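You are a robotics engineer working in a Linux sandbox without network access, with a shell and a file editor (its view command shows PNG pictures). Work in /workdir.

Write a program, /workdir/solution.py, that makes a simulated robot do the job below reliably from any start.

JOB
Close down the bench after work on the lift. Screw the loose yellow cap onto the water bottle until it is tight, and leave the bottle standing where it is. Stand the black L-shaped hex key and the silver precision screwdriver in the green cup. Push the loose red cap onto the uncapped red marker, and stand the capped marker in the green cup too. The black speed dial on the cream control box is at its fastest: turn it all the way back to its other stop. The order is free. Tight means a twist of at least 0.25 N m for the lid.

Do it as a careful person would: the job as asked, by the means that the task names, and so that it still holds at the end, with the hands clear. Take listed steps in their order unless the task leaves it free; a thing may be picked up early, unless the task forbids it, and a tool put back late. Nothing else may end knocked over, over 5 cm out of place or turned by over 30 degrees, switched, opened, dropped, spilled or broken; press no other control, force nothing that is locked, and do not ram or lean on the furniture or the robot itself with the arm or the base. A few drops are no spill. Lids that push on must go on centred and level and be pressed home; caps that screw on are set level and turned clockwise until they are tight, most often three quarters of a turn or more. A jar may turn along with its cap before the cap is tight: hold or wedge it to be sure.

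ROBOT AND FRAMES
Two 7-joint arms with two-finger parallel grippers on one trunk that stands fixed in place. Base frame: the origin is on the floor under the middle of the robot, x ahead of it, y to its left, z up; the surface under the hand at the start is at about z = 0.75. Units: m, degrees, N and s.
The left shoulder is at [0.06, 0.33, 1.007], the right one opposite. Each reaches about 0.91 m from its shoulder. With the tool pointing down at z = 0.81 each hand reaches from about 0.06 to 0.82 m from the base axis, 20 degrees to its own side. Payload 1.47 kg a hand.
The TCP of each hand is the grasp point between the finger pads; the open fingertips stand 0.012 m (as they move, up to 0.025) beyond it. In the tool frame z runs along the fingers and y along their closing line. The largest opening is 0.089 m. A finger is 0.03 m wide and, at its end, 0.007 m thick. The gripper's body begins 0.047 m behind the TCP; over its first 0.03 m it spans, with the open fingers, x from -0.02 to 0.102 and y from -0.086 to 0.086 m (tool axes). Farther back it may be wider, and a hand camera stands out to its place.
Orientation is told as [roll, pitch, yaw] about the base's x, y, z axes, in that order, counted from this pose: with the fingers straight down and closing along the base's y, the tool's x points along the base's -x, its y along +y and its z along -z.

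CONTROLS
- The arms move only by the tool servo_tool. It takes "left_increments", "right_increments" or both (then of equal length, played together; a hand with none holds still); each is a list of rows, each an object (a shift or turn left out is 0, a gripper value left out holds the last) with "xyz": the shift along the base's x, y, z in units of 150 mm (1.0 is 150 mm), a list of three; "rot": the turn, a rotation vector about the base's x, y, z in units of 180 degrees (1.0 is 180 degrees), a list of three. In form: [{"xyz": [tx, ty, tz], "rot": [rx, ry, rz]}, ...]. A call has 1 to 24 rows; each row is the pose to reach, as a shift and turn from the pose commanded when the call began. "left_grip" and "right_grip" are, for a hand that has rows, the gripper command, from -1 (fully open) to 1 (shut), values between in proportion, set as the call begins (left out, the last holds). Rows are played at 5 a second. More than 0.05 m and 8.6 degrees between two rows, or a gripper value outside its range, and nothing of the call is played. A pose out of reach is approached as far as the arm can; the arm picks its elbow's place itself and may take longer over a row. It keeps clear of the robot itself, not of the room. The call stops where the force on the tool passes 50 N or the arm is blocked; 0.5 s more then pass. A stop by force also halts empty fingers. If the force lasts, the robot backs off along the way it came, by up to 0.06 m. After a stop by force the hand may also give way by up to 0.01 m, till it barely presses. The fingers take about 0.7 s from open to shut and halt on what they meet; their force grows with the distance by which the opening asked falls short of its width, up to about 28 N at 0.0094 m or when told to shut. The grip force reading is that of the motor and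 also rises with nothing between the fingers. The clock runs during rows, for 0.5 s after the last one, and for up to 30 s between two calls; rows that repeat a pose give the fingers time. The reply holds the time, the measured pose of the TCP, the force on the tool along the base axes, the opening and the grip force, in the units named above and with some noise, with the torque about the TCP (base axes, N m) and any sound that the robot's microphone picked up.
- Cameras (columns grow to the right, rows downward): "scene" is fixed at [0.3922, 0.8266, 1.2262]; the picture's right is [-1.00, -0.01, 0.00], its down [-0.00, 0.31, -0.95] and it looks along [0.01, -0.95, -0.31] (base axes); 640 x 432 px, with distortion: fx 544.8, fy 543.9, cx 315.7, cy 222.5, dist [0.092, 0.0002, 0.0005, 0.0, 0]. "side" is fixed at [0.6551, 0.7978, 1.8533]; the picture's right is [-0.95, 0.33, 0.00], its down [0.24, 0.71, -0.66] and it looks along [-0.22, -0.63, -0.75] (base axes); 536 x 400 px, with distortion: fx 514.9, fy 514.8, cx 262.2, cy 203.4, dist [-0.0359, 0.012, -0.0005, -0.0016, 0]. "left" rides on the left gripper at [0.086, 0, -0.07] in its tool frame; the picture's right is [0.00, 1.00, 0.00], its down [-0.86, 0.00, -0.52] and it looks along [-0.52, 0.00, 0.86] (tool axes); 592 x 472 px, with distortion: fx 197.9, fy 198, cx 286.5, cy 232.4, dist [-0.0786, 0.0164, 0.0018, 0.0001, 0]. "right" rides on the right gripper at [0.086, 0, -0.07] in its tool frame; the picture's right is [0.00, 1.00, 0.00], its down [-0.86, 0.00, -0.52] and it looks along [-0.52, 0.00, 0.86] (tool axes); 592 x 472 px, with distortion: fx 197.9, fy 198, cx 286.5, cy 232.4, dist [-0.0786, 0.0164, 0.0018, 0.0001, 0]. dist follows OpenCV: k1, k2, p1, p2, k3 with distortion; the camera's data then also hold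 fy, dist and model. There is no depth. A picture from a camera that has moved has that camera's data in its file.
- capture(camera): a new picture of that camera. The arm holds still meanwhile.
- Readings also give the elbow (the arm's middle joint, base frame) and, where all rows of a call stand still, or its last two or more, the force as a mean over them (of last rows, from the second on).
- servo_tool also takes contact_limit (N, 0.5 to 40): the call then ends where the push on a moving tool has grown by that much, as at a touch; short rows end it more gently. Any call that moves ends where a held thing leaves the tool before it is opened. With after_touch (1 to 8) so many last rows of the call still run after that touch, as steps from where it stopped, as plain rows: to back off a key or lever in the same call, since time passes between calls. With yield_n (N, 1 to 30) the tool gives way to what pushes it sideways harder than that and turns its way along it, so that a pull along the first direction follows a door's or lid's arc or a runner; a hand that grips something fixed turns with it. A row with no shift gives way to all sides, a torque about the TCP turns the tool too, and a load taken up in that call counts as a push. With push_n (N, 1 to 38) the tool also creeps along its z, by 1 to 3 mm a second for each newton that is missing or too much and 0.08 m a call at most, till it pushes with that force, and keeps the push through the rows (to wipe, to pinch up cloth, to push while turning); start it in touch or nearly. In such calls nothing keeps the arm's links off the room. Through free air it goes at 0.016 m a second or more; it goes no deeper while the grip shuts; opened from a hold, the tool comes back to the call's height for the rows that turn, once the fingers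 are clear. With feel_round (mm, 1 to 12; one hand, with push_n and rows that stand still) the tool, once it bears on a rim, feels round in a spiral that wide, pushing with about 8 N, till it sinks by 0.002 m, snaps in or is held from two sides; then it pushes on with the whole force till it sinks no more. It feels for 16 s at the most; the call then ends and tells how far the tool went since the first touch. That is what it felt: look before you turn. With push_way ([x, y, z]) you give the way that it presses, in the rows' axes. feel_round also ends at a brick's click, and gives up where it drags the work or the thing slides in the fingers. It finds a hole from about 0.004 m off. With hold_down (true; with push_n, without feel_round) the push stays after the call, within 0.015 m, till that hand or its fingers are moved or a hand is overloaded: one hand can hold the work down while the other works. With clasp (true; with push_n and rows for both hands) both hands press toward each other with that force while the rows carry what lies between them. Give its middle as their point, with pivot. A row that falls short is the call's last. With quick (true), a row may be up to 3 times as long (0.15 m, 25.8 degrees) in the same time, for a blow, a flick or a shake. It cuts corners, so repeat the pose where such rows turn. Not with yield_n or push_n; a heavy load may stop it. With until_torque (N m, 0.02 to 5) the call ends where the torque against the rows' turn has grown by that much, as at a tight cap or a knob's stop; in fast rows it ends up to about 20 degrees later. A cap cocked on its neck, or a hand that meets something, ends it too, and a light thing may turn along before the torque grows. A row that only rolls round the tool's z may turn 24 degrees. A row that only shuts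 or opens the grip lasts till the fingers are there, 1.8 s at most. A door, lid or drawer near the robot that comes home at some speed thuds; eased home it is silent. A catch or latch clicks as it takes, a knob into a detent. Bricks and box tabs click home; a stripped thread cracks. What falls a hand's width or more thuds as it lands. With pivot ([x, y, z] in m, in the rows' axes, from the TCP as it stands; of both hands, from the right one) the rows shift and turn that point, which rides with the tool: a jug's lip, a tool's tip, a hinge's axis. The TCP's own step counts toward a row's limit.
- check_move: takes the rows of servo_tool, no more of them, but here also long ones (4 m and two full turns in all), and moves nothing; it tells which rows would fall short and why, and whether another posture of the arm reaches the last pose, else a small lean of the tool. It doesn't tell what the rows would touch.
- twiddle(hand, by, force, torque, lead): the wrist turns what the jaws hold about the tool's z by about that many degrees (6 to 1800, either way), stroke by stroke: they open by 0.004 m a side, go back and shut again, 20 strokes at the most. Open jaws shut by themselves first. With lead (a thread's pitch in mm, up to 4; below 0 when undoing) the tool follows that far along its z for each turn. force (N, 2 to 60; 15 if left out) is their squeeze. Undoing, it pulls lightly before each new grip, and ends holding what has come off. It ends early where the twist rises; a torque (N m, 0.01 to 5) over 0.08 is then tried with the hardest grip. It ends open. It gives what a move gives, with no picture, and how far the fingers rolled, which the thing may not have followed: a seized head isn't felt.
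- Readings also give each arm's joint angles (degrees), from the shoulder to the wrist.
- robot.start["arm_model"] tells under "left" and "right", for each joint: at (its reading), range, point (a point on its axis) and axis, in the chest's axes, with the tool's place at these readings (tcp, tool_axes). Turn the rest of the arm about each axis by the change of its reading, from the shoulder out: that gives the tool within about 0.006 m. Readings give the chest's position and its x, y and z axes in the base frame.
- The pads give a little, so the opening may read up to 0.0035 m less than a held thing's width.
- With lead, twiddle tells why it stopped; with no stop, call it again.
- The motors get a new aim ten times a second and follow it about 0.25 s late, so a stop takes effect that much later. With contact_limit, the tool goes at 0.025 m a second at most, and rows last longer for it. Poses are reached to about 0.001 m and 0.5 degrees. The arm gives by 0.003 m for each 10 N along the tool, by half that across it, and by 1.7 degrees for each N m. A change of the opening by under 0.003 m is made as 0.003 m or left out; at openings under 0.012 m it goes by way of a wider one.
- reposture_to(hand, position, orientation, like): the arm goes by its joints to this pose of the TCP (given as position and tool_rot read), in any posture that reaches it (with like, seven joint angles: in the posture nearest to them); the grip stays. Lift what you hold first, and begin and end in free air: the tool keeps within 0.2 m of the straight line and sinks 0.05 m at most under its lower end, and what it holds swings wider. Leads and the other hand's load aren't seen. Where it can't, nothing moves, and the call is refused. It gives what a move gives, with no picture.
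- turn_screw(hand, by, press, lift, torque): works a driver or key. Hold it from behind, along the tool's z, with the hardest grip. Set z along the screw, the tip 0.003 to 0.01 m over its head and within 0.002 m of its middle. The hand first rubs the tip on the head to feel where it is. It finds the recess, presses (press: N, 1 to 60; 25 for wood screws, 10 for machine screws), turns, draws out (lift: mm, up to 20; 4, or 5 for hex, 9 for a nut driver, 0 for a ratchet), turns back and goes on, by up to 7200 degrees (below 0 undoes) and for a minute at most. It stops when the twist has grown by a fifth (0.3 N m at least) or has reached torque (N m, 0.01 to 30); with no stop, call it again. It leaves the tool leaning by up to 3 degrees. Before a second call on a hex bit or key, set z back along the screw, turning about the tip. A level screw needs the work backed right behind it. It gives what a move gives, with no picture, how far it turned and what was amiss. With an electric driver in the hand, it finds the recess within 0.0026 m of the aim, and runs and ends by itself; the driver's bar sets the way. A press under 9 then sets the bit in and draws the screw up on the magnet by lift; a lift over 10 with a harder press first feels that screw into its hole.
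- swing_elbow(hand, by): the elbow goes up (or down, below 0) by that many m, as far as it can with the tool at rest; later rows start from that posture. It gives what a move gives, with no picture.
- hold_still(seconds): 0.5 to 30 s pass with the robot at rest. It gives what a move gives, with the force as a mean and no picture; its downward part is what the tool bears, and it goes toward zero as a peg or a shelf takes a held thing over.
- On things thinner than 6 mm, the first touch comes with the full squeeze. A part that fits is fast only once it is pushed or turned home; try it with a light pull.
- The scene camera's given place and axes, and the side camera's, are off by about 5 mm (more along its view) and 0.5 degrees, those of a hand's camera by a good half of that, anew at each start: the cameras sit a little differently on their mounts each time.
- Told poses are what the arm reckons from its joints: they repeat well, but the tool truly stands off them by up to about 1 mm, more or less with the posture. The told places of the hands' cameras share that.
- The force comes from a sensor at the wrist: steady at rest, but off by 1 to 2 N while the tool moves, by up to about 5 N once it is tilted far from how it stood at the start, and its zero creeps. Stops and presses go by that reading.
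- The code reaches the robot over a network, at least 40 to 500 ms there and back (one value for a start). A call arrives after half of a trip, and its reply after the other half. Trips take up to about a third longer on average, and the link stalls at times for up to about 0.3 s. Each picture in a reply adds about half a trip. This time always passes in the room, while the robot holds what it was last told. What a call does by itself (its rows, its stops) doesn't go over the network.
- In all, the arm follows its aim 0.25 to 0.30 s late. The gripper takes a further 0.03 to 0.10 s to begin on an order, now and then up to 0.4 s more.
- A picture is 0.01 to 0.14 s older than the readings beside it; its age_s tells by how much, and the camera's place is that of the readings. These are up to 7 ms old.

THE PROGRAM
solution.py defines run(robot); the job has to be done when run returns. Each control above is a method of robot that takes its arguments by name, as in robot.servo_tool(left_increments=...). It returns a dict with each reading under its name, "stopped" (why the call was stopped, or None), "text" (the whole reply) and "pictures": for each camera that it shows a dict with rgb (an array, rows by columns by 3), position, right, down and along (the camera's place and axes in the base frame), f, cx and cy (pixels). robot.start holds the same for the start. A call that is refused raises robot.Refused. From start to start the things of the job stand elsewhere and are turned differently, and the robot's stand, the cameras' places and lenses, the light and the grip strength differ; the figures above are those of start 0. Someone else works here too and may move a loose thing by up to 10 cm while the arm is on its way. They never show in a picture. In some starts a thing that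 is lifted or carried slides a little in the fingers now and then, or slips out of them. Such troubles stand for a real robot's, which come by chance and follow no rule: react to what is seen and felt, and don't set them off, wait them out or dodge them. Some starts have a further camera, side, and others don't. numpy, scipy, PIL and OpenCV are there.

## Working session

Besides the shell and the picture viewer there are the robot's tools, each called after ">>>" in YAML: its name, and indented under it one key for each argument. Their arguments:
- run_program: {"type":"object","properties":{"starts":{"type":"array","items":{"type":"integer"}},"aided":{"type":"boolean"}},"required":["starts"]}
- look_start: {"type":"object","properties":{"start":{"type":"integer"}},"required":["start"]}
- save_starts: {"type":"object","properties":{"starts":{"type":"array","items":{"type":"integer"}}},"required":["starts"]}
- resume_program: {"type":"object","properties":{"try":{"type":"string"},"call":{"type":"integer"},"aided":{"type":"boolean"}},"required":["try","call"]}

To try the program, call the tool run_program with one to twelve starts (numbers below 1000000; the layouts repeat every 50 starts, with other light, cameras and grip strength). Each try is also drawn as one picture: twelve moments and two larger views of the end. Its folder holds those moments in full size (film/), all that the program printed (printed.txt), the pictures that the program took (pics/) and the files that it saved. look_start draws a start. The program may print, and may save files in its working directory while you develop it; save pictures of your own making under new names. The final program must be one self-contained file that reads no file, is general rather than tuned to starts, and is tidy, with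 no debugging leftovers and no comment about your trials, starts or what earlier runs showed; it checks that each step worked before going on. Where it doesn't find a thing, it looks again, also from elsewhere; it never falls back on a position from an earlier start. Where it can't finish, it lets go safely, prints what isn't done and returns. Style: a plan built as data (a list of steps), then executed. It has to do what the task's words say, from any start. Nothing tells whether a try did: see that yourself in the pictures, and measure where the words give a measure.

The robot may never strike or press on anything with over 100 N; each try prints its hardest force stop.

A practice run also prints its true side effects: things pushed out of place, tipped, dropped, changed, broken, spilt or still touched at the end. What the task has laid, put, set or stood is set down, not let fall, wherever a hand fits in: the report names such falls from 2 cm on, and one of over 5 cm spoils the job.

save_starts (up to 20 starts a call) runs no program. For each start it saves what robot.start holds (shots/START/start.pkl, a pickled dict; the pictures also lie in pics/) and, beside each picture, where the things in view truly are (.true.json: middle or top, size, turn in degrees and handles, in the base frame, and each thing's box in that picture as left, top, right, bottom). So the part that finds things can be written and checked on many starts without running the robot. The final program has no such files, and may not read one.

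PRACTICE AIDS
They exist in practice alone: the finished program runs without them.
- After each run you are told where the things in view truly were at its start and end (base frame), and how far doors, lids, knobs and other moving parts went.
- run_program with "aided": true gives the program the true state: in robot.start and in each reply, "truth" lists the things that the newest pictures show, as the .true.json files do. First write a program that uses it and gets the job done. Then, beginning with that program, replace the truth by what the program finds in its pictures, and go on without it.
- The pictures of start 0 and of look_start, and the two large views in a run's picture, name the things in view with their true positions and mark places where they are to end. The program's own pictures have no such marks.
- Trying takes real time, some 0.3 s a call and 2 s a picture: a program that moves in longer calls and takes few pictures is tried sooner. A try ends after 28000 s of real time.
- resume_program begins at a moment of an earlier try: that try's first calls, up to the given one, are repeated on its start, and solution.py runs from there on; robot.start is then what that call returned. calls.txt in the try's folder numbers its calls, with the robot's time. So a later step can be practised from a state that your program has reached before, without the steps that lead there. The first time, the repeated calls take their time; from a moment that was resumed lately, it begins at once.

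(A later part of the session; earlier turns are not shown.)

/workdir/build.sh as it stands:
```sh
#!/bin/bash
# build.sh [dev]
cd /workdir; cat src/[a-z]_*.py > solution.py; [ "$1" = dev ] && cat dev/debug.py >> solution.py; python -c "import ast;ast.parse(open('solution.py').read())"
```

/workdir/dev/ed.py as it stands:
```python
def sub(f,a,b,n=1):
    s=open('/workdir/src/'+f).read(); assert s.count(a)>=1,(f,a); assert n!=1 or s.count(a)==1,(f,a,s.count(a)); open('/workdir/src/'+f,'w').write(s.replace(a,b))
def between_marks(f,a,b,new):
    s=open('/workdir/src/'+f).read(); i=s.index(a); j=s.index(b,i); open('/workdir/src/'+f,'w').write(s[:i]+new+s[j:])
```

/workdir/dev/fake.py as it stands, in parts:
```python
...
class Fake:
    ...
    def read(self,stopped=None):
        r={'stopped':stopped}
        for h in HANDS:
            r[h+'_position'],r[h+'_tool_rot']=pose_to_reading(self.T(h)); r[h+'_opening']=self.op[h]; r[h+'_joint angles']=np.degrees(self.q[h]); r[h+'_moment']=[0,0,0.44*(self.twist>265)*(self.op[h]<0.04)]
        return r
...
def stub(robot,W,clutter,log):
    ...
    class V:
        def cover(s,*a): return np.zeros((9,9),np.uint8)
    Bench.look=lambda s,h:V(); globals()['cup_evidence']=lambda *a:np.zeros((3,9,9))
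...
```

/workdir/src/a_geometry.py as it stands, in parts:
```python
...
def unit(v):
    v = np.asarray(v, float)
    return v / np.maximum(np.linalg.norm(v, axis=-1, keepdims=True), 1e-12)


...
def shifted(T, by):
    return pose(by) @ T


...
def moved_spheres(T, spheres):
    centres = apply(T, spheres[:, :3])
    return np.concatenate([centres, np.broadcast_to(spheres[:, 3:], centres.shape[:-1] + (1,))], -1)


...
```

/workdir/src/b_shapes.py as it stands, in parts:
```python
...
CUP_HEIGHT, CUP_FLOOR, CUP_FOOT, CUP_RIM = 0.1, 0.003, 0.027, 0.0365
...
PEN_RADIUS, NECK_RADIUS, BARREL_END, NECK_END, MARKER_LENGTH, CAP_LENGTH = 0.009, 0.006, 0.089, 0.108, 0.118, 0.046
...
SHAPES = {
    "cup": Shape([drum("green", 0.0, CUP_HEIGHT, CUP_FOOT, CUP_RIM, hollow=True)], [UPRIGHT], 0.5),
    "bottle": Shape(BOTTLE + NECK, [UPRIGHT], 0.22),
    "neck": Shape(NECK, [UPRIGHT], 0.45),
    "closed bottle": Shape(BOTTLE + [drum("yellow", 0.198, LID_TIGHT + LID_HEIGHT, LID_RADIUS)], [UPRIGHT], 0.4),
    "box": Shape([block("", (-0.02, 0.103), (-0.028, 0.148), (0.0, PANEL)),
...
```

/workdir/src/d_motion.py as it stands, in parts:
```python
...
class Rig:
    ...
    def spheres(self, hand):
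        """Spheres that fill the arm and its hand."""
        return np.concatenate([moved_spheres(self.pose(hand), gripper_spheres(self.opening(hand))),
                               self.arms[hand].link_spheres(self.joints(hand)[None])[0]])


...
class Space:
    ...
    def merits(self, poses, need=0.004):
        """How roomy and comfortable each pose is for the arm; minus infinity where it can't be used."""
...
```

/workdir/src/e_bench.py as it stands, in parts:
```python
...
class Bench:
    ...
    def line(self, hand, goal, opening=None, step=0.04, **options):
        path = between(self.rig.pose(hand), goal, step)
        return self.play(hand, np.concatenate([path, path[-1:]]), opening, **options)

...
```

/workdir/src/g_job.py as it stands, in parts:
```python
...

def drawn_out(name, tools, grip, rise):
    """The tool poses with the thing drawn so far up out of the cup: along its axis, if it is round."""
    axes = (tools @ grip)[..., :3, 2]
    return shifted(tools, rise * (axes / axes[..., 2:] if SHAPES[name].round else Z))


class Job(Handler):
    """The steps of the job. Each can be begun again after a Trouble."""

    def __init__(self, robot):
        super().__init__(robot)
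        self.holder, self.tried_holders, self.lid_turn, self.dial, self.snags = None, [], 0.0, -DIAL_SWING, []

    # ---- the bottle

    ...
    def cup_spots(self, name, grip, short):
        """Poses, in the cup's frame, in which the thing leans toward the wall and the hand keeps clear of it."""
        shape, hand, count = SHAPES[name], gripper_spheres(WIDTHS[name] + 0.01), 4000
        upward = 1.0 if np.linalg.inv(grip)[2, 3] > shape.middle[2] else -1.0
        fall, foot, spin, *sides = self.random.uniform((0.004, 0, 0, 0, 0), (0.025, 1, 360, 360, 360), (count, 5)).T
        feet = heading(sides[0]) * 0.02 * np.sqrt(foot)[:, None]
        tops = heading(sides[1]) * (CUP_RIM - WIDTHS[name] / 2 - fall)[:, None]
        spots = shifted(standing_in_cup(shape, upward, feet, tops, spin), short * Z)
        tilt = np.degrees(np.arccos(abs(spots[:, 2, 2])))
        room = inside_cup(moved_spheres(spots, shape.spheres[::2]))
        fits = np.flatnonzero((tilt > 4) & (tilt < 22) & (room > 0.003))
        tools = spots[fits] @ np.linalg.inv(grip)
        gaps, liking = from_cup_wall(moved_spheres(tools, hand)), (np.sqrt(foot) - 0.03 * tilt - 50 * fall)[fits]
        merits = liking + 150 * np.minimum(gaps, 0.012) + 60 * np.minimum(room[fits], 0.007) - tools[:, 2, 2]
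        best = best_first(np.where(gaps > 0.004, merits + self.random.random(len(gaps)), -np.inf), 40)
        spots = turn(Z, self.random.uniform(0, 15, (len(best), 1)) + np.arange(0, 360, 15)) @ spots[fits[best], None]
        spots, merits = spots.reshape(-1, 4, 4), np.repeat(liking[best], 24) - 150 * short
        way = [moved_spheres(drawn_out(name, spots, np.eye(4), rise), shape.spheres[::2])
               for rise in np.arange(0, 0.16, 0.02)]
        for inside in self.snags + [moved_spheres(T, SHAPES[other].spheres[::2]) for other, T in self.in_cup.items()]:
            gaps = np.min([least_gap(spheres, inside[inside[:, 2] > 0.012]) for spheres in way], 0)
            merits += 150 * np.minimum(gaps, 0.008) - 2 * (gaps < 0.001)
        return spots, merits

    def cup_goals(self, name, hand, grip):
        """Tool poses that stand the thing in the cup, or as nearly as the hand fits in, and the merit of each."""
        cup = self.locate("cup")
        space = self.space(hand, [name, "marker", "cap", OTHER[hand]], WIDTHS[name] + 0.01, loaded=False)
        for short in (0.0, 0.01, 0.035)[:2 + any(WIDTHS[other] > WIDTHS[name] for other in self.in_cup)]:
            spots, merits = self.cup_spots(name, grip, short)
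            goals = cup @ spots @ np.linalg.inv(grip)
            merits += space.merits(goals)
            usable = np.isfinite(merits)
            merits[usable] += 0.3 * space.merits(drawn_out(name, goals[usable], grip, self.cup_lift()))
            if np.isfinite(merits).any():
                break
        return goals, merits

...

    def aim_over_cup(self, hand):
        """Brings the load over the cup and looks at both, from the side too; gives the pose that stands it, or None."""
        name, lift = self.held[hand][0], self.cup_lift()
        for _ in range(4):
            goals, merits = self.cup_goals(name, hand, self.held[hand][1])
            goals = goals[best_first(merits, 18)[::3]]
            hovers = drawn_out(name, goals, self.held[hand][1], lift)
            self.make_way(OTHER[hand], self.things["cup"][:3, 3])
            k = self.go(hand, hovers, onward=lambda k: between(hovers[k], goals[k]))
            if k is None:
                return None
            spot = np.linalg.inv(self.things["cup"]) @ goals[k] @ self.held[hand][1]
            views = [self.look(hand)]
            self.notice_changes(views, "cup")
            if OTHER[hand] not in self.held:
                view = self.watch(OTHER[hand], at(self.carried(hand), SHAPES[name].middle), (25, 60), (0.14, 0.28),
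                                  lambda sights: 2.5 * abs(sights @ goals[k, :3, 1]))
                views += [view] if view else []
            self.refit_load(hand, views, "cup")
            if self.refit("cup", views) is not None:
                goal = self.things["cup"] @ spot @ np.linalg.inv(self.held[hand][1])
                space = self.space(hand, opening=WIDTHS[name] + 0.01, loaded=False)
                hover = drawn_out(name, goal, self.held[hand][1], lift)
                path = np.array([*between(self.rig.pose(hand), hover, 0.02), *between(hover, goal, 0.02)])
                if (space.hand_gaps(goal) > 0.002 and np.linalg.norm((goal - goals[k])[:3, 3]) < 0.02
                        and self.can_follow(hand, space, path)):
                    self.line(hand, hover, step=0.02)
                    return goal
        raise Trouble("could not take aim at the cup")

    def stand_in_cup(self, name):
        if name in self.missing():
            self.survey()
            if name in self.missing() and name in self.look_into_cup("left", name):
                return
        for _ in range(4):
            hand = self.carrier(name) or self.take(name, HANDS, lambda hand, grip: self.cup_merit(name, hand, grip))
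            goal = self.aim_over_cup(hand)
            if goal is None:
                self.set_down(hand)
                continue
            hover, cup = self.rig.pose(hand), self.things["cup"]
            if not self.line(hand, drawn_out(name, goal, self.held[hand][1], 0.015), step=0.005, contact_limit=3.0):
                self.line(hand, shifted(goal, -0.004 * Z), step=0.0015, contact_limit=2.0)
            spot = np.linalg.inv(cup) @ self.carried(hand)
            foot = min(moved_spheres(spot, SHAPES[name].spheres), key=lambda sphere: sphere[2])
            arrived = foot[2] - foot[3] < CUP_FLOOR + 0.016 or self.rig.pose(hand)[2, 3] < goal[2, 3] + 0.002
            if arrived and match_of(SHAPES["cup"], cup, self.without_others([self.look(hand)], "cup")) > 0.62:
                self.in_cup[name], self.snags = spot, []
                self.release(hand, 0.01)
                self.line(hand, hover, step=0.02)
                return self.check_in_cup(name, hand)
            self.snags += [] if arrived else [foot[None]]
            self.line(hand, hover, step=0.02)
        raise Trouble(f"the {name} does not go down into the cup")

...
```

View /workdir/runs/035_start102/film.png

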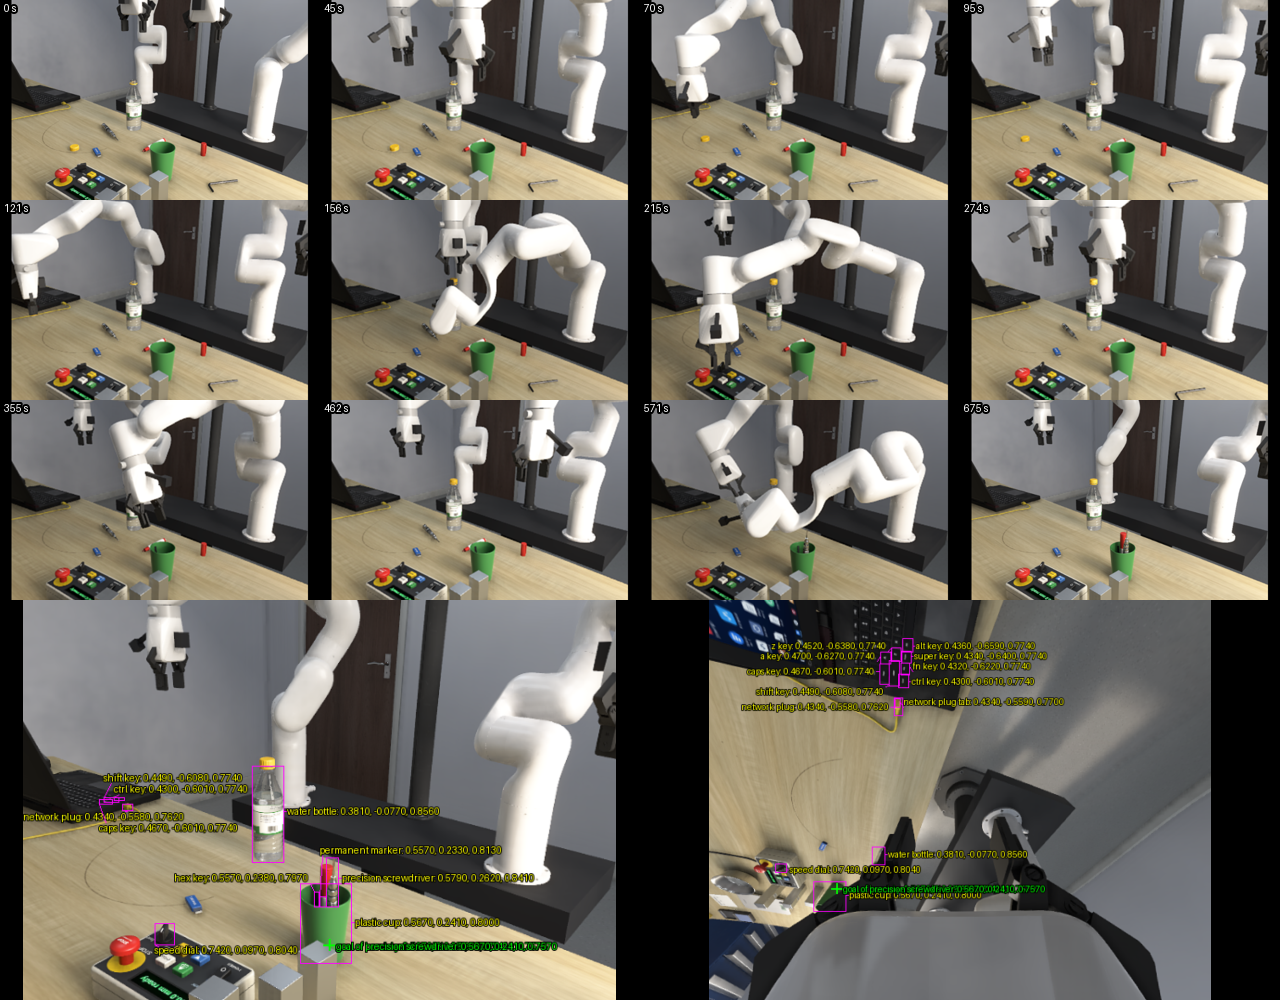

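```bash
cd /workdir; cat > dev/e1.py <<'E'
exec(open('dev/ed.py').read())
f='g_job.py'
between_marks(f,'def drawn_out(name','class Job(Handler)','''def way_out(name, spots):
    """The shift per metre of rise that draws a thing out of the cup; a round one goes along its axis, off the rim."""
    slopes = spots[..., :3, 2] / spots[..., 2:3, 2]
    at_rim = (spots[..., :3, 3] + slopes * (CUP_HEIGHT - spots[..., 2:3, 3])) * (1, 1, 0)
    too_far = np.maximum(np.linalg.norm(at_rim, axis=-1, keepdims=True) - (CUP_RIM - PEN_RADIUS - 0.009), 0.0)
    return slopes - unit(at_rim) * too_far / CUP_HEIGHT if SHAPES[name].round else Z


''')
sub(f,'''        way = [moved_spheres(drawn_out(name, spots, np.eye(4), rise), shape.spheres[::2])
''','''        way = [moved_spheres(shifted(spots, rise * way_out(name, spots)), shape.spheres[::2])
''')
sub(f,'space.merits(drawn_out(name,','space.merits(self.drawn_out(name,')
sub(f,'hovers = drawn_out(','hovers = self.drawn_out(')
sub(f,'hover = drawn_out(','hover = self.drawn_out(')
sub(f,'''            if not self.line(hand, drawn_out(name, goal, self.held[hand][1], 0.015), step=0.005, contact_limit=3.0):
''','''            nearly = self.drawn_out(name, goal, self.held[hand][1], 0.015)
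            if not self.line(hand, nearly, step=0.005, contact_limit=3.0):
''')
sub(f,'''    def aim_over_cup(self, hand):
''','''    def drawn_out(self, name, tools, grip, rise):
        return shifted(tools, rise * way_out(name, np.linalg.inv(self.things["cup"]) @ tools @ grip))

    def aim_over_cup(self, hand):
''')
E
python dev/e1.py; cat dev/ed.py; sed -i 's/^        def cover(s,\*a): return np.zeros((9,9),np.uint8)/&\n        def unglared(s,*a): return s/' dev/fake.py; awk 'length>120{print FILENAME": "FNR}' src/*.py; sed -n 20,45p src/g_job.py; ./build.sh dev;  timeout 550 python dev/fake.py "[3,22]" 2>&1 | tail -12 | cut -c1-200; for r in 78 79; do W=170 dev/L 035_start$r "stand_in_cup screw" 22 | grep -v "refit\|_grip"; done; W=170 dev/L 035_start101 "stand_in_cup key" 22
```

```text
def sub(f,a,b,n=1):
    s=open('/workdir/src/'+f).read(); assert s.count(a)>=1,(f,a); assert n!=1 or s.count(a)==1,(f,a,s.count(a)); open('/workdir/src/'+f,'w').write(s.replace(a,b))
def between_marks(f,a,b,new):
    s=open('/workdir/src/'+f).read(); i=s.index(a); j=s.index(b,i); open('/workdir/src/'+f,'w').write(s[:i]+new+s[j:])


def standing_in_cup(shape, upward, feet, tops, spins):
    """Poses, in the cup's frame, of a thing that stands on its floor at feet and points to tops at its rim's height."""
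    foot = shape.outline[:, 2].max() if upward < 0 else 0.0
    T = frame(feet, upward * (tops + CUP_HEIGHT * Z - feet), X) @ turn(Z, spins) @ pose(-foot * Z)
    return shifted(T, Z * (CUP_FLOOR - apply(T, shape.outline[::3])[..., 2].min(-1, keepdims=True)))


def way_out(name, spots):
    """The shift per metre of rise that draws a thing out of the cup; a round one goes along its axis, off the rim."""
    slopes = spots[..., :3, 2] / spots[..., 2:3, 2]
    at_rim = (spots[..., :3, 3] + slopes * (CUP_HEIGHT - spots[..., 2:3, 3])) * (1, 1, 0)
    too_far = np.maximum(np.linalg.norm(at_rim, axis=-1, keepdims=True) - (CUP_RIM - PEN_RADIUS - 0.009), 0.0)
    return slopes - unit(at_rim) * too_far / CUP_HEIGHT if SHAPES[name].round else Z


class Job(Handler):
    """The steps of the job. Each can be begun again after a Trouble."""

    def __init__(self, robot):
        super().__init__(robot)
        self.holder, self.tried_holders, self.lid_turn, self.dial, self.snags = None, [], 0.0, -DIAL_SWING, []

    # ---- the bottle

3 48s 129c 1276r 2j lid:r0/40 hold:l-91 + dial:l21,6 dial:r34,0 key:l44/32 NOWATCH cup:l41/8 scre:l37/36 cup:l46/8 mark:r10/29 cap:l0/16 cup:l7/12
22 41s 127c 1262r 3j lid:l16/40 hold:r112 + dial:l21,6 dial:r34,0 key:r47/24 cup:r27/8 scre:r42/34 cup:r43/10 mark:r10/23 cap:l0/40 cup:l5/14
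138  275 stand_in_cup screwdriver
138  275  take screwdriver
141  298  close_in left screwdriver
149  309  aim_over_cup left
157  328  load screwdriver match 0.73 at [599,196,960] err [0.2,0.5,4.6] tilt 8/83 grip [75.2,0.1,83.4] [-0.81,-0,-0.58]
160  332  . l 22 rows {cl: 3.0} -> [607,217.3,963.4] op 16.0 F [0.2,0.8,-1.2] M [-0.26,0.04,0.03] ST6 the force  []
161  333  aim_over_cup left
168  350  NO ROUTE right 0
168  350  load screwdriver match 0.67 at [589,253,959] err [0.6,0.1,6.5] tilt 5/87 grip [72.6,-0.3,84] [-0.8,0,-0.6]
172  360  . l 15 rows {cl: 2.0} -> [607.1,229.1,867.7] op 16.0 F [0.6,-1,2] M [-0.08,-0.05,-0.01] ST11 the force  []
175  363  check_in_cup screwdriver left
179  371  in cup screwdriver sure 0.75 at [611,247,840] err [0,0.7,2.6] tilt 3/90
179  371  in cup key sure 0.57 at [625,235,801] err [-1.4,-0.3,-0.8] tilt 5/85
179  371 cap_marker
179  371  take marker
183  382  close_in right marker
117  233 stand_in_cup screwdriver
117  233  take screwdriver
119  246  close_in left screwdriver
127  257  aim_over_cup left
136  272  load screwdriver match 0.65 at [516,-115,958] err [-0.6,-0.7,4.2] tilt 8/83 grip [88.1,-0.7,61.8] [-0.93,0,-0.38]
147  291  load screwdriver match 0.58 at [502,-109,958] err [-0.9,0.5,4.8] tilt 7/84 grip [88.1,-0.8,60.7] [-0.93,0.01,-0.38]
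150  295  . l 22 rows {cl: 3.0} -> [516.3,-91.5,958.6] op 16.1 F [0.6,-0.2,0.4] M [0.01,0.11,-0.03] ST6 the force  []
151  296  aim_over_cup left
160  313  load screwdriver match 0.68 at [551,-114,956] err [0.3,-0.8,4.1] tilt 10/82 grip [87.9,-0.6,62.2] [-0.92,0,-0.38]
164  322  . l 14 rows {cl: 2.0} -> [531.1,-81.3,867.6] op 16.1 F [0,-0.2,0.3] M [-0.03,0.07,0.04] ST8 the force  []
167  326  check_in_cup screwdriver left
173  339  in cup screwdriver sure 0.66 at [536,-100,839] err [1,2.1,-3.3] tilt 11/82
173  339  in cup key sure 0.29 at [527,-76,797] err [3.5,-1.3,-0.4] tilt 25/116
173  339 cap_marker
173  339  take marker
 84  167 stand_in_cup key
 84  167  take key
 84  167  take key
 88  180  close_in left key
 89  180  refit key at [451,376,753] err [0.8,-0.7,0.8] dyaw 0.1
 92  184  refit key at [452,376,753] err [2,-1.1,0.8] dyaw 0.1
 96  192  . l 8 rows {push_n: 3,push_way: [-0,-0,-1]} -> [451.7,360.6,775.4] op 13.1 F [-1.4,-0.1,2.9] M [0.04,-0.07,0.02] 
 97  193  . l 1 rows {left_grip: 1.0} -> [451.9,360.7,775.1] op 6.1 F [-0.4,0,2.3] M [-0.02,-0.03,0.01] 
 98  194  slide left
101  198  . l 3 rows {cl: 3.0} -> [503.6,355.3,775.2] op 6.1 F [0.1,-0.1,0.1] M [0.01,-0.03,0] ST2 the force  []
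104  201  refit key at [498,369,752] err [0.1,-0.2,-0.3] dyaw 0.5
109  222  close_in right key
110  222  refit key at [499,368,752] err [1.1,-0.9,-0.3] dyaw -0.6
113  226  refit key at [499,368,752] err [0.8,-0.7,-0.3] dyaw 0.4
117  234  . r 8 rows {push_n: 3,push_way: [-0,-0,-1]} -> [456.7,343.4,777.9] op 13.1 F [-0.7,-1.5,2.9] M [-0.02,0,-0.01] 
118  239  . r 1 rows {right_grip: 1.0} -> [457.2,343.6,777.6] op 6.1 F [0.1,-0.7,2.5] M [0.05,-0.06,0.02] 
119  241  aim_over_cup right
126  255  load key match 0.50 at [573,-119,934] err [5,-13.6,4.4] tilt 31/124 grip [-14.8,0.1,93.7] [0.01,-0,-1]
126  255  refit cup at [567,-153,800] err [-0.1,-0.9,0] tilt 0/0
130  265  . r 14 rows {cl: 2.0} -> [566.2,-141.3,870] op 5.1 F [-0.1,0,0.6] M [0.03,0.02,0] ST3 the force  []
133  268  check_in_cup key right
139  282  refit cup at [568,-152,800] err [0.8,0.2,0] tilt 0/0
```

>>> run_program:
  starts: [103,104,105,106,107,108,109,110]
  aided: true

```text
start 103: the program ran to its end; ended at 610 s after 259 calls; force stops 0; side effects: none; picture: runs/036_start103/film.png
truly, at the start (base frame, m): water bottle middle [0.456, 0.172, 0.856], turned 38.0 degrees; hex key middle [0.462, 0.321, 0.752], turned 82.0 degrees; plastic cup middle [0.57, 0.1, 0.8], turned -90.0 degrees; permanent marker middle [0.449, 0.05, 0.759], turned -90.0 degrees; precision screwdriver middle [0.564, -0.183, 0.759], turned 84.0 degrees; speed dial middle [0.742, 0.047, 0.804], turned to 70.0 degrees (shut 0.0, open 70.0); usb stick middle [0.614, -0.067, 0.754], turned -20.0 degrees; marker cap middle [0.37, 0.211, 0.773], turned -90.0 degrees
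truly, at the end (base frame, m): water bottle middle [0.456, 0.172, 0.856], turned 37.0 degrees; hex key middle [0.576, 0.109, 0.802], turned -73.0 degrees; plastic cup middle [0.57, 0.1, 0.8], turned -90.0 degrees; permanent marker middle [0.585, 0.107, 0.813], turned 25.0 degrees; precision screwdriver middle [0.558, 0.102, 0.837], turned 102.0 degrees; speed dial middle [0.743, 0.047, 0.804], turned to 0.0 degrees (shut 0.0, open 70.0); network plug tab middle [0.434, -0.609, 0.77], turned to -0.0 degrees (shut 0.0, open 14.0); network plug middle [0.434, -0.608, 0.762], turned -174.0 degrees; ctrl key middle [0.43, -0.651, 0.774], slid to -0.0 (shut 0.0, open 0.002); fn key middle [0.432, -0.672, 0.774], slid to -0.0 (shut 0.0, open 0.002); shift key middle [0.449, -0.658, 0.774], slid to -0.0 (shut 0.0, open 0.002); caps key middle [0.467, -0.651, 0.774], slid to -0.0 (shut 0.0, open 0.002); super key middle [0.434, -0.69, 0.774], slid to -0.0 (shut 0.0, open 0.002); tab key middle [0.485, -0.647, 0.774], slid to -0.0 (shut 0.0, open 0.002); z key middle [0.452, -0.688, 0.774], slid to -0.0 (shut 0.0, open 0.002); a key middle [0.47, -0.677, 0.774], slid to -0.0 (shut 0.0, open 0.002)
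truly, parts that move: speed dial turns from 0 (shut) to 70 (open) degrees: 70 at the start, -0 to 70 on the way, 0 at the end; power switch turns from 0 (shut) to 20 (open) degrees: 20 at the start, 20 to 20 on the way, 20 at the end; down button slides from 0 (shut) to 3 (open) mm: -0 at the start, -0 to -0 on the way, -0 at the end; backtick key slides from 0 (shut) to 2 (open) mm: -0 at the start, -0 to -0 on the way, -0 at the end; ctrl key slides from 0 (shut) to 2 (open) mm: -0 at the start, -0 to -0 on the way, -0 at the end; probe button slides from 0 (shut) to 3 (open) mm: -0 at the start, -0 to -0 on the way, -0 at the end; up button slides from 0 (shut) to 3 (open) mm: -0 at the start, -0 to -0 on the way, -0 at the end; cycle button slides from 0 (shut) to 3 (open) mm: -0 at the start, -0 to -0 on the way, -0 at the end
done: screw the lid onto the bottle
done: turn the speed dial to slow
done: stand the hex key in the cup
done: stand the screwdriver in the cup
done: push the cap onto the marker
done: stand the marker in the cup

start 104: the program ran to its end; ended at 481 s after 221 calls; force stops 0; side effects: none; picture: runs/036_start104/film.png
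truly, at the start (base frame, m): water bottle middle [0.49, -0.06, 0.856], turned 0.0 degrees; hex key middle [0.453, 0.132, 0.752], turned -114.0 degrees; plastic cup middle [0.616, 0.076, 0.8], turned -172.0 degrees; permanent marker middle [0.499, 0.05, 0.759], turned -90.0 degrees; precision screwdriver middle [0.512, -0.24, 0.759], turned -93.0 degrees; speed dial middle [0.792, 0.047, 0.804], turned to 70.0 degrees (shut 0.0, open 70.0); marker cap middle [0.42, 0.211, 0.773], turned -90.0 degrees
truly, at the end (base frame, m): water bottle middle [0.49, -0.06, 0.856], turned 0.0 degrees; hex key middle [0.62, 0.085, 0.798], turned 166.0 degrees; plastic cup middle [0.616, 0.076, 0.8], turned -172.0 degrees; permanent marker middle [0.614, 0.062, 0.813], turned -46.0 degrees; precision screwdriver middle [0.616, 0.092, 0.837], turned -132.0 degrees; speed dial middle [0.792, 0.047, 0.804], turned to -0.0 degrees (shut 0.0, open 70.0); network plug tab middle [0.484, -0.609, 0.77], turned to -0.0 degrees (shut 0.0, open 14.0); network plug middle [0.484, -0.608, 0.762], turned -174.0 degrees; ctrl key middle [0.48, -0.651, 0.774], slid to -0.0 (shut 0.0, open 0.002); fn key middle [0.482, -0.672, 0.774], slid to -0.0 (shut 0.0, open 0.002); shift key middle [0.499, -0.658, 0.774], slid to -0.0 (shut 0.0, open 0.002); super key middle [0.484, -0.69, 0.774], slid to -0.0 (shut 0.0, open 0.002); caps key middle [0.517, -0.651, 0.774], slid to -0.0 (shut 0.0, open 0.002); z key middle [0.502, -0.688, 0.774], slid to -0.0 (shut 0.0, open 0.002); alt key middle [0.486, -0.709, 0.774], slid to -0.0 (shut 0.0, open 0.002); tab key middle [0.535, -0.647, 0.774], slid to -0.0 (shut 0.0, open 0.002)
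truly, parts that move: speed dial turns from 0 (shut) to 70 (open) degrees: 70 at the start, -0 to 70 on the way, -0 at the end; down button slides from 0 (shut) to 3 (open) mm: -0 at the start, -0 to -0 on the way, -0 at the end; power switch turns from 0 (shut) to 20 (open) degrees: 20 at the start, 20 to 20 on the way, 20 at the end; probe button slides from 0 (shut) to 3 (open) mm: -0 at the start, -0 to -0 on the way, -0 at the end; up button slides from 0 (shut) to 3 (open) mm: -0 at the start, -0 to -0 on the way, -0 at the end; cycle button slides from 0 (shut) to 3 (open) mm: -0 at the start, -0 to -0 on the way, -0 at the end; emergency stop slides from 0 (shut) to 7 (open) mm: 0 at the start, 0 to 0 on the way, 0 at the end; backtick key slides from 0 (shut) to 2 (open) mm: -0 at the start, -0 to -0 on the way, -0 at the end
done: screw the lid onto the bottle
done: turn the speed dial to slow
done: stand the hex key in the cup
done: stand the screwdriver in the cup
done: push the cap onto the marker
done: stand the marker in the cup

start 105: the program ran to its end; ended at 522 s after 239 calls; force stops 0; side effects: none; picture: runs/036_start105/film.png
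truly, at the start (base frame, m): water bottle middle [0.484, -0.03, 0.856], turned 46.0 degrees; hex key middle [0.488, 0.215, 0.752], turned -166.0 degrees; plastic cup middle [0.57, 0.1, 0.8], turned -90.0 degrees; permanent marker middle [0.449, 0.05, 0.759], turned -90.0 degrees; precision screwdriver middle [0.438, -0.276, 0.759], turned -18.0 degrees; speed dial middle [0.742, 0.047, 0.804], turned to 70.0 degrees (shut 0.0, open 70.0); marker cap middle [0.37, 0.211, 0.773], turned -90.0 degrees; short test block middle [0.65, 0.25, 0.787], turned -93.0 degrees
truly, at the end (base frame, m): water bottle middle [0.485, -0.032, 0.856], turned 52.0 degrees; hex key middle [0.579, 0.102, 0.802], turned -129.0 degrees; plastic cup middle [0.569, 0.1, 0.8], turned -90.0 degrees; permanent marker middle [0.571, 0.113, 0.813], turned -58.0 degrees; precision screwdriver middle [0.553, 0.105, 0.837], turned 102.0 degrees; speed dial middle [0.741, 0.048, 0.804], turned to 0.0 degrees (shut 0.0, open 70.0); network plug tab middle [0.434, -0.609, 0.77], turned to -0.0 degrees (shut 0.0, open 14.0); network plug middle [0.434, -0.608, 0.762], turned -174.0 degrees; ctrl key middle [0.43, -0.651, 0.774], slid to -0.0 (shut 0.0, open 0.002); fn key middle [0.432, -0.672, 0.774], slid to -0.0 (shut 0.0, open 0.002); shift key middle [0.449, -0.658, 0.774], slid to -0.0 (shut 0.0, open 0.002); caps key middle [0.467, -0.651, 0.774], slid to -0.0 (shut 0.0, open 0.002); super key middle [0.434, -0.69, 0.774], slid to -0.0 (shut 0.0, open 0.002); tab key middle [0.485, -0.647, 0.774], slid to -0.0 (shut 0.0, open 0.002); z key middle [0.452, -0.688, 0.774], slid to -0.0 (shut 0.0, open 0.002); a key middle [0.47, -0.677, 0.774], slid to -0.0 (shut 0.0, open 0.002)
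truly, parts that move: speed dial turns from 0 (shut) to 70 (open) degrees: 70 at the start, -0 to 70 on the way, 0 at the end; power switch turns from 0 (shut) to 20 (open) degrees: 20 at the start, 20 to 20 on the way, 20 at the end; down button slides from 0 (shut) to 3 (open) mm: -0 at the start, -0 to -0 on the way, -0 at the end; backtick key slides from 0 (shut) to 2 (open) mm: -0 at the start, -0 to -0 on the way, -0 at the end; ctrl key slides from 0 (shut) to 2 (open) mm: -0 at the start, -0 to -0 on the way, -0 at the end; probe button slides from 0 (shut) to 3 (open) mm: -0 at the start, -0 to -0 on the way, -0 at the end; up button slides from 0 (shut) to 3 (open) mm: -0 at the start, -0 to -0 on the way, -0 at the end; cycle button slides from 0 (shut) to 3 (open) mm: -0 at the start, -0 to -0 on the way, -0 at the end
done: screw the lid onto the bottle
done: turn the speed dial to slow
done: stand the hex key in the cup
done: stand the screwdriver in the cup
done: push the cap onto the marker
done: stand the marker in the cup

start 106: the program ran to its end; ended at 614 s after 259 calls; force stops 0; side effects: none; picture: runs/036_start106/film.png
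truly, at the start (base frame, m): water bottle middle [0.568, -0.303, 0.856], turned 146.0 degrees; hex key middle [0.468, 0.364, 0.752], turned -178.0 degrees; plastic cup middle [0.474, -0.107, 0.8], turned -124.0 degrees; permanent marker middle [0.449, 0.0, 0.759], turned -90.0 degrees; precision screwdriver middle [0.349, -0.47, 0.759], turned -101.0 degrees; speed dial middle [0.742, -0.003, 0.804], turned to 70.0 degrees (shut 0.0, open 70.0); marker cap middle [0.37, 0.161, 0.773], turned -90.0 degrees
truly, at the end (base frame, m): water bottle middle [0.567, -0.303, 0.856], turned 146.0 degrees; hex key middle [0.488, -0.118, 0.801], turned 122.0 degrees; plastic cup middle [0.474, -0.107, 0.8], turned -124.0 degrees; permanent marker middle [0.461, -0.102, 0.815], turned 126.0 degrees; precision screwdriver middle [0.477, -0.094, 0.837], turned 55.0 degrees; speed dial middle [0.743, -0.003, 0.804], turned to -0.0 degrees (shut 0.0, open 70.0); lid middle [0.567, -0.303, 0.96], turned -48.0 degrees; network plug tab middle [0.434, -0.659, 0.77], turned to -0.0 degrees (shut 0.0, open 14.0); network plug middle [0.434, -0.658, 0.762], turned -174.0 degrees; ctrl key middle [0.43, -0.701, 0.774], slid to -0.0 (shut 0.0, open 0.002); shift key middle [0.449, -0.708, 0.774], slid to -0.0 (shut 0.0, open 0.002); fn key middle [0.432, -0.722, 0.774], slid to -0.0 (shut 0.0, open 0.002); caps key middle [0.467, -0.701, 0.774], slid to -0.0 (shut 0.0, open 0.002); tab key middle [0.485, -0.697, 0.774], slid to -0.0 (shut 0.0, open 0.002); super key middle [0.434, -0.74, 0.774], slid to -0.0 (shut 0.0, open 0.002); backtick key middle [0.503, -0.69, 0.774], slid to -0.0 (shut 0.0, open 0.002)
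truly, parts that move: speed dial turns from 0 (shut) to 70 (open) degrees: 70 at the start, -0 to 70 on the way, -0 at the end; power switch turns from 0 (shut) to 20 (open) degrees: 20 at the start, 20 to 20 on the way, 20 at the end; down button slides from 0 (shut) to 3 (open) mm: -0 at the start, -0 to -0 on the way, -0 at the end; probe button slides from 0 (shut) to 3 (open) mm: -0 at the start, -0 to -0 on the way, -0 at the end; up button slides from 0 (shut) to 3 (open) mm: -0 at the start, -0 to -0 on the way, -0 at the end; cycle button slides from 0 (shut) to 3 (open) mm: -0 at the start, -0 to -0 on the way, -0 at the end; emergency stop slides from 0 (shut) to 7 (open) mm: 0 at the start, 0 to 0 on the way, 0 at the end; ctrl key slides from 0 (shut) to 2 (open) mm: -0 at the start, -0 to -0 on the way, -0 at the end
done: screw the lid onto the bottle
done: turn the speed dial to slow
done: stand the hex key in the cup
done: stand the screwdriver in the cup
done: push the cap onto the marker
done: stand the marker in the cup

start 107: the program ran to its end; ended at 595 s after 244 calls; force stops 0; side effects: none; picture: runs/036_start107/film.png
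truly, at the start (base frame, m): water bottle middle [0.464, -0.097, 0.856], turned 46.0 degrees; hex key middle [0.434, 0.181, 0.752], turned 95.0 degrees; plastic cup middle [0.501, 0.282, 0.8], turned -2.0 degrees; permanent marker middle [0.399, 0.1, 0.759], turned -90.0 degrees; precision screwdriver middle [0.326, -0.127, 0.759], turned -135.0 degrees; speed dial middle [0.692, 0.097, 0.804], turned to 70.0 degrees (shut 0.0, open 70.0); marker cap middle [0.32, 0.261, 0.773], turned -90.0 degrees
truly, at the end (base frame, m): water bottle middle [0.463, -0.097, 0.856], turned 45.0 degrees; hex key middle [0.507, 0.284, 0.798], turned -139.0 degrees; plastic cup middle [0.501, 0.282, 0.8], turned -2.0 degrees; permanent marker middle [0.483, 0.273, 0.818], turned 31.0 degrees; precision screwdriver middle [0.517, 0.287, 0.837], turned 117.0 degrees; speed dial middle [0.692, 0.097, 0.804], turned to -0.0 degrees (shut 0.0, open 70.0); network plug tab middle [0.384, -0.559, 0.77], turned to -0.0 degrees (shut 0.0, open 14.0); ctrl key middle [0.38, -0.601, 0.774], slid to -0.0 (shut 0.0, open 0.002); network plug middle [0.384, -0.558, 0.762], turned -174.0 degrees; fn key middle [0.382, -0.622, 0.774], slid to -0.0 (shut 0.0, open 0.002); shift key middle [0.399, -0.608, 0.774], slid to -0.0 (shut 0.0, open 0.002); caps key middle [0.417, -0.601, 0.774], slid to -0.0 (shut 0.0, open 0.002); super key middle [0.384, -0.64, 0.774], slid to -0.0 (shut 0.0, open 0.002); tab key middle [0.435, -0.597, 0.774], slid to -0.0 (shut 0.0, open 0.002); z key middle [0.402, -0.638, 0.774], slid to -0.0 (shut 0.0, open 0.002); a key middle [0.42, -0.627, 0.774], slid to -0.0 (shut 0.0, open 0.002)
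truly, parts that move: speed dial turns from 0 (shut) to 70 (open) degrees: 70 at the start, -0 to 70 on the way, -0 at the end; power switch turns from 0 (shut) to 20 (open) degrees: 20 at the start, 20 to 20 on the way, 20 at the end; down button slides from 0 (shut) to 3 (open) mm: -0 at the start, -0 to -0 on the way, -0 at the end; probe button slides from 0 (shut) to 3 (open) mm: -0 at the start, -0 to -0 on the way, -0 at the end; up button slides from 0 (shut) to 3 (open) mm: -0 at the start, -0 to -0 on the way, -0 at the end; cycle button slides from 0 (shut) to 3 (open) mm: -0 at the start, -0 to -0 on the way, -0 at the end; backtick key slides from 0 (shut) to 2 (open) mm: -0 at the start, -0 to -0 on the way, -0 at the end; tab key slides from 0 (shut) to 2 (open) mm: -0 at the start, -0 to -0 on the way, -0 at the end
done: screw the lid onto the bottle
done: turn the speed dial to slow
done: stand the hex key in the cup
done: stand the screwdriver in the cup
done: push the cap onto the marker
done: stand the marker in the cup

start 108: the program ran to its end; ended at 538 s after 233 calls; force stops 0; side effects: none; picture: runs/036_start108/film.png
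truly, at the start (base frame, m): water bottle middle [0.32, -0.209, 0.856], turned -100.0 degrees; hex key middle [0.346, 0.265, 0.752], turned -97.0 degrees; plastic cup middle [0.453, -0.09, 0.8], turned 68.0 degrees; permanent marker middle [0.399, 0.0, 0.759], turned -90.0 degrees; precision screwdriver middle [0.34, -0.465, 0.759], turned -95.0 degrees; speed dial middle [0.692, -0.003, 0.804], turned to 70.0 degrees (shut 0.0, open 70.0); marker cap middle [0.32, 0.161, 0.773], turned -90.0 degrees
truly, at the end (base frame, m): water bottle middle [0.32, -0.21, 0.856], turned -100.0 degrees; hex key middle [0.468, -0.095, 0.802], turned 164.0 degrees; plastic cup middle [0.453, -0.09, 0.8], turned 68.0 degrees; permanent marker middle [0.457, -0.076, 0.813], turned 154.0 degrees; precision screwdriver middle [0.441, -0.1, 0.837], turned -121.0 degrees; speed dial middle [0.692, -0.004, 0.804], turned to -0.0 degrees (shut 0.0, open 70.0); lid middle [0.32, -0.21, 0.96], turned -111.0 degrees; network plug tab middle [0.384, -0.659, 0.77], turned to -0.0 degrees (shut 0.0, open 14.0); network plug middle [0.384, -0.658, 0.762], turned -174.0 degrees; ctrl key middle [0.38, -0.701, 0.774], slid to -0.0 (shut 0.0, open 0.002); shift key middle [0.399, -0.708, 0.774], slid to -0.0 (shut 0.0, open 0.002); caps key middle [0.417, -0.701, 0.774], slid to -0.0 (shut 0.0, open 0.002); fn key middle [0.382, -0.722, 0.774], slid to -0.0 (shut 0.0, open 0.002); tab key middle [0.435, -0.697, 0.774], slid to -0.0 (shut 0.0, open 0.002); backtick key middle [0.453, -0.69, 0.774], slid to -0.0 (shut 0.0, open 0.002); super key middle [0.384, -0.74, 0.774], slid to -0.0 (shut 0.0, open 0.002)
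truly, parts that move: speed dial turns from 0 (shut) to 70 (open) degrees: 70 at the start, -0 to 70 on the way, -0 at the end; power switch turns from 0 (shut) to 20 (open) degrees: 20 at the start, 20 to 20 on the way, 20 at the end; down button slides from 0 (shut) to 3 (open) mm: -0 at the start, -0 to -0 on the way, -0 at the end; probe button slides from 0 (shut) to 3 (open) mm: -0 at the start, -0 to -0 on the way, -0 at the end; up button slides from 0 (shut) to 3 (open) mm: -0 at the start, -0 to -0 on the way, -0 at the end; cycle button slides from 0 (shut) to 3 (open) mm: -0 at the start, -0 to -0 on the way, -0 at the end; emergency stop slides from 0 (shut) to 7 (open) mm: 0 at the start, 0 to 0 on the way, 0 at the end; tab key slides from 0 (shut) to 2 (open) mm: -0 at the start, -0 to -0 on the way, -0 at the end
done: screw the lid onto the bottle
done: turn the speed dial to slow
done: stand the hex key in the cup
done: stand the screwdriver in the cup
done: push the cap onto the marker
done: stand the marker in the cup

start 109: the program ran to its end; ended at 640 s after 320 calls; force stops 0; side effects: none; picture: runs/036_start109/film.png
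truly, at the start (base frame, m): water bottle middle [0.514, -0.297, 0.856], turned -95.0 degrees; hex key middle [0.431, 0.302, 0.752], turned -33.0 degrees; plastic cup middle [0.428, 0.185, 0.8], turned 109.0 degrees; permanent marker middle [0.399, 0.0, 0.759], turned -90.0 degrees; precision screwdriver middle [0.406, -0.195, 0.759], turned -87.0 degrees; speed dial middle [0.692, -0.003, 0.804], turned to 70.0 degrees (shut 0.0, open 70.0); ctrl key middle [0.38, -0.701, 0.774], slid to -0.0 (shut 0.0, open 0.002); shift key middle [0.399, -0.708, 0.774], slid to -0.0 (shut 0.0, open 0.002); network plug middle [0.384, -0.658, 0.762], turned -174.0 degrees; fn key middle [0.382, -0.722, 0.774], slid to -0.0 (shut 0.0, open 0.002); caps key middle [0.417, -0.701, 0.774], slid to -0.0 (shut 0.0, open 0.002); tab key middle [0.435, -0.697, 0.774], slid to -0.0 (shut 0.0, open 0.002); super key middle [0.384, -0.74, 0.774], slid to -0.0 (shut 0.0, open 0.002); z key middle [0.402, -0.738, 0.774], slid to -0.0 (shut 0.0, open 0.002); a key middle [0.42, -0.727, 0.774], slid to -0.0 (shut 0.0, open 0.002); backtick key middle [0.453, -0.69, 0.774], slid to -0.0 (shut 0.0, open 0.002)
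truly, at the end (base frame, m): water bottle middle [0.514, -0.297, 0.856], turned -95.0 degrees; hex key middle [0.436, 0.192, 0.797], turned -110.0 degrees; plastic cup middle [0.428, 0.185, 0.8], turned 109.0 degrees; permanent marker middle [0.426, 0.163, 0.817], turned 133.0 degrees; precision screwdriver middle [0.445, 0.187, 0.837], turned -41.0 degrees; speed dial middle [0.692, -0.003, 0.804], turned to -0.0 degrees (shut 0.0, open 70.0); lid middle [0.514, -0.297, 0.96], turned 154.0 degrees; network plug tab middle [0.384, -0.659, 0.77], turned to -0.0 degrees (shut 0.0, open 14.0); network plug middle [0.384, -0.658, 0.762], turned -174.0 degrees; ctrl key middle [0.38, -0.701, 0.774], slid to -0.0 (shut 0.0, open 0.002); shift key middle [0.399, -0.708, 0.774], slid to -0.0 (shut 0.0, open 0.002); caps key middle [0.417, -0.701, 0.774], slid to -0.0 (shut 0.0, open 0.002); fn key middle [0.382, -0.722, 0.774], slid to -0.0 (shut 0.0, open 0.002); tab key middle [0.435, -0.697, 0.774], slid to -0.0 (shut 0.0, open 0.002); backtick key middle [0.453, -0.69, 0.774], slid to -0.0 (shut 0.0, open 0.002); super key middle [0.384, -0.74, 0.774], slid to -0.0 (shut 0.0, open 0.002)
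truly, parts that move: speed dial turns from 0 (shut) to 70 (open) degrees: 70 at the start, -0 to 70 on the way, -0 at the end; ctrl key slides from 0 (shut) to 2 (open) mm: -0 at the start, -0 to -0 on the way, -0 at the end; shift key slides from 0 (shut) to 2 (open) mm: -0 at the start, -0 to -0 on the way, -0 at the end; fn key slides from 0 (shut) to 2 (open) mm: -0 at the start, -0 to -0 on the way, -0 at the end; caps key slides from 0 (shut) to 2 (open) mm: -0 at the start, -0 to -0 on the way, -0 at the end; tab key slides from 0 (shut) to 2 (open) mm: -0 at the start, -0 to -0 on the way, -0 at the end; super key slides from 0 (shut) to 2 (open) mm: -0 at the start, -0 to -0 on the way, -0 at the end; z key slides from 0 (shut) to 2 (open) mm: -0 at the start, -0 to -0 on the way, -0 at the end
done: screw the lid onto the bottle
done: turn the speed dial to slow
done: stand the hex key in the cup
done: stand the screwdriver in the cup
done: push the cap onto the marker
done: stand the marker in the cup

start 110: the program ran to its end; ended at 498 s after 234 calls; force stops 0; side effects: none; picture: runs/036_start110/film.png
truly, at the start (base frame, m): water bottle middle [0.538, 0.01, 0.856], turned -176.0 degrees; hex key middle [0.48, 0.448, 0.752], turned 68.0 degrees; plastic cup middle [0.481, 0.185, 0.8], turned 51.0 degrees; permanent marker middle [0.449, 0.1, 0.759], turned -90.0 degrees; precision screwdriver middle [0.37, -0.164, 0.759], turned -95.0 degrees; speed dial middle [0.742, 0.097, 0.804], turned to 70.0 degrees (shut 0.0, open 70.0); marker cap middle [0.37, 0.261, 0.773], turned -90.0 degrees; usb stick middle [0.614, -0.017, 0.754], turned -20.0 degrees; lid middle [0.65, -0.1, 0.756], turned -90.0 degrees
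truly, at the end (base frame, m): water bottle middle [0.539, 0.01, 0.856], turned -176.0 degrees; hex key middle [0.484, 0.198, 0.801], turned -136.0 degrees; plastic cup middle [0.481, 0.185, 0.8], turned 51.0 degrees; permanent marker middle [0.491, 0.195, 0.813], turned -167.0 degrees; precision screwdriver middle [0.475, 0.17, 0.837], turned -129.0 degrees; speed dial middle [0.742, 0.097, 0.804], turned to 0.0 degrees (shut 0.0, open 70.0); network plug tab middle [0.434, -0.559, 0.77], turned to -0.0 degrees (shut 0.0, open 14.0); ctrl key middle [0.43, -0.601, 0.774], slid to -0.0 (shut 0.0, open 0.002); network plug middle [0.434, -0.558, 0.762], turned -174.0 degrees; fn key middle [0.432, -0.622, 0.774], slid to -0.0 (shut 0.0, open 0.002); shift key middle [0.449, -0.608, 0.774], slid to -0.0 (shut 0.0, open 0.002); super key middle [0.434, -0.64, 0.774], slid to -0.0 (shut 0.0, open 0.002); caps key middle [0.467, -0.601, 0.774], slid to -0.0 (shut 0.0, open 0.002); z key middle [0.452, -0.638, 0.774], slid to -0.0 (shut 0.0, open 0.002); alt key middle [0.436, -0.659, 0.774], slid to -0.0 (shut 0.0, open 0.002); tab key middle [0.485, -0.597, 0.774], slid to -0.0 (shut 0.0, open 0.002)
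truly, parts that move: speed dial turns from 0 (shut) to 70 (open) degrees: 70 at the start, -0 to 70 on the way, 0 at the end; power switch turns from 0 (shut) to 20 (open) degrees: 20 at the start, 20 to 20 on the way, 20 at the end; down button slides from 0 (shut) to 3 (open) mm: -0 at the start, -0 to -0 on the way, -0 at the end; probe button slides from 0 (shut) to 3 (open) mm: -0 at the start, -0 to -0 on the way, -0 at the end; up button slides from 0 (shut) to 3 (open) mm: -0 at the start, -0 to -0 on the way, -0 at the end; ctrl key slides from 0 (shut) to 2 (open) mm: -0 at the start, -0 to -0 on the way, -0 at the end; backtick key slides from 0 (shut) to 2 (open) mm: -0 at the start, -0 to -0 on the way, -0 at the end; tab key slides from 0 (shut) to 2 (open) mm: -0 at the start, -0 to -0 on the way, -0 at the end
done: screw the lid onto the bottle
done: turn the speed dial to slow
done: stand the hex key in the cup
done: stand the screwdriver in the cup
done: push the cap onto the marker
done: stand the marker in the cup
```

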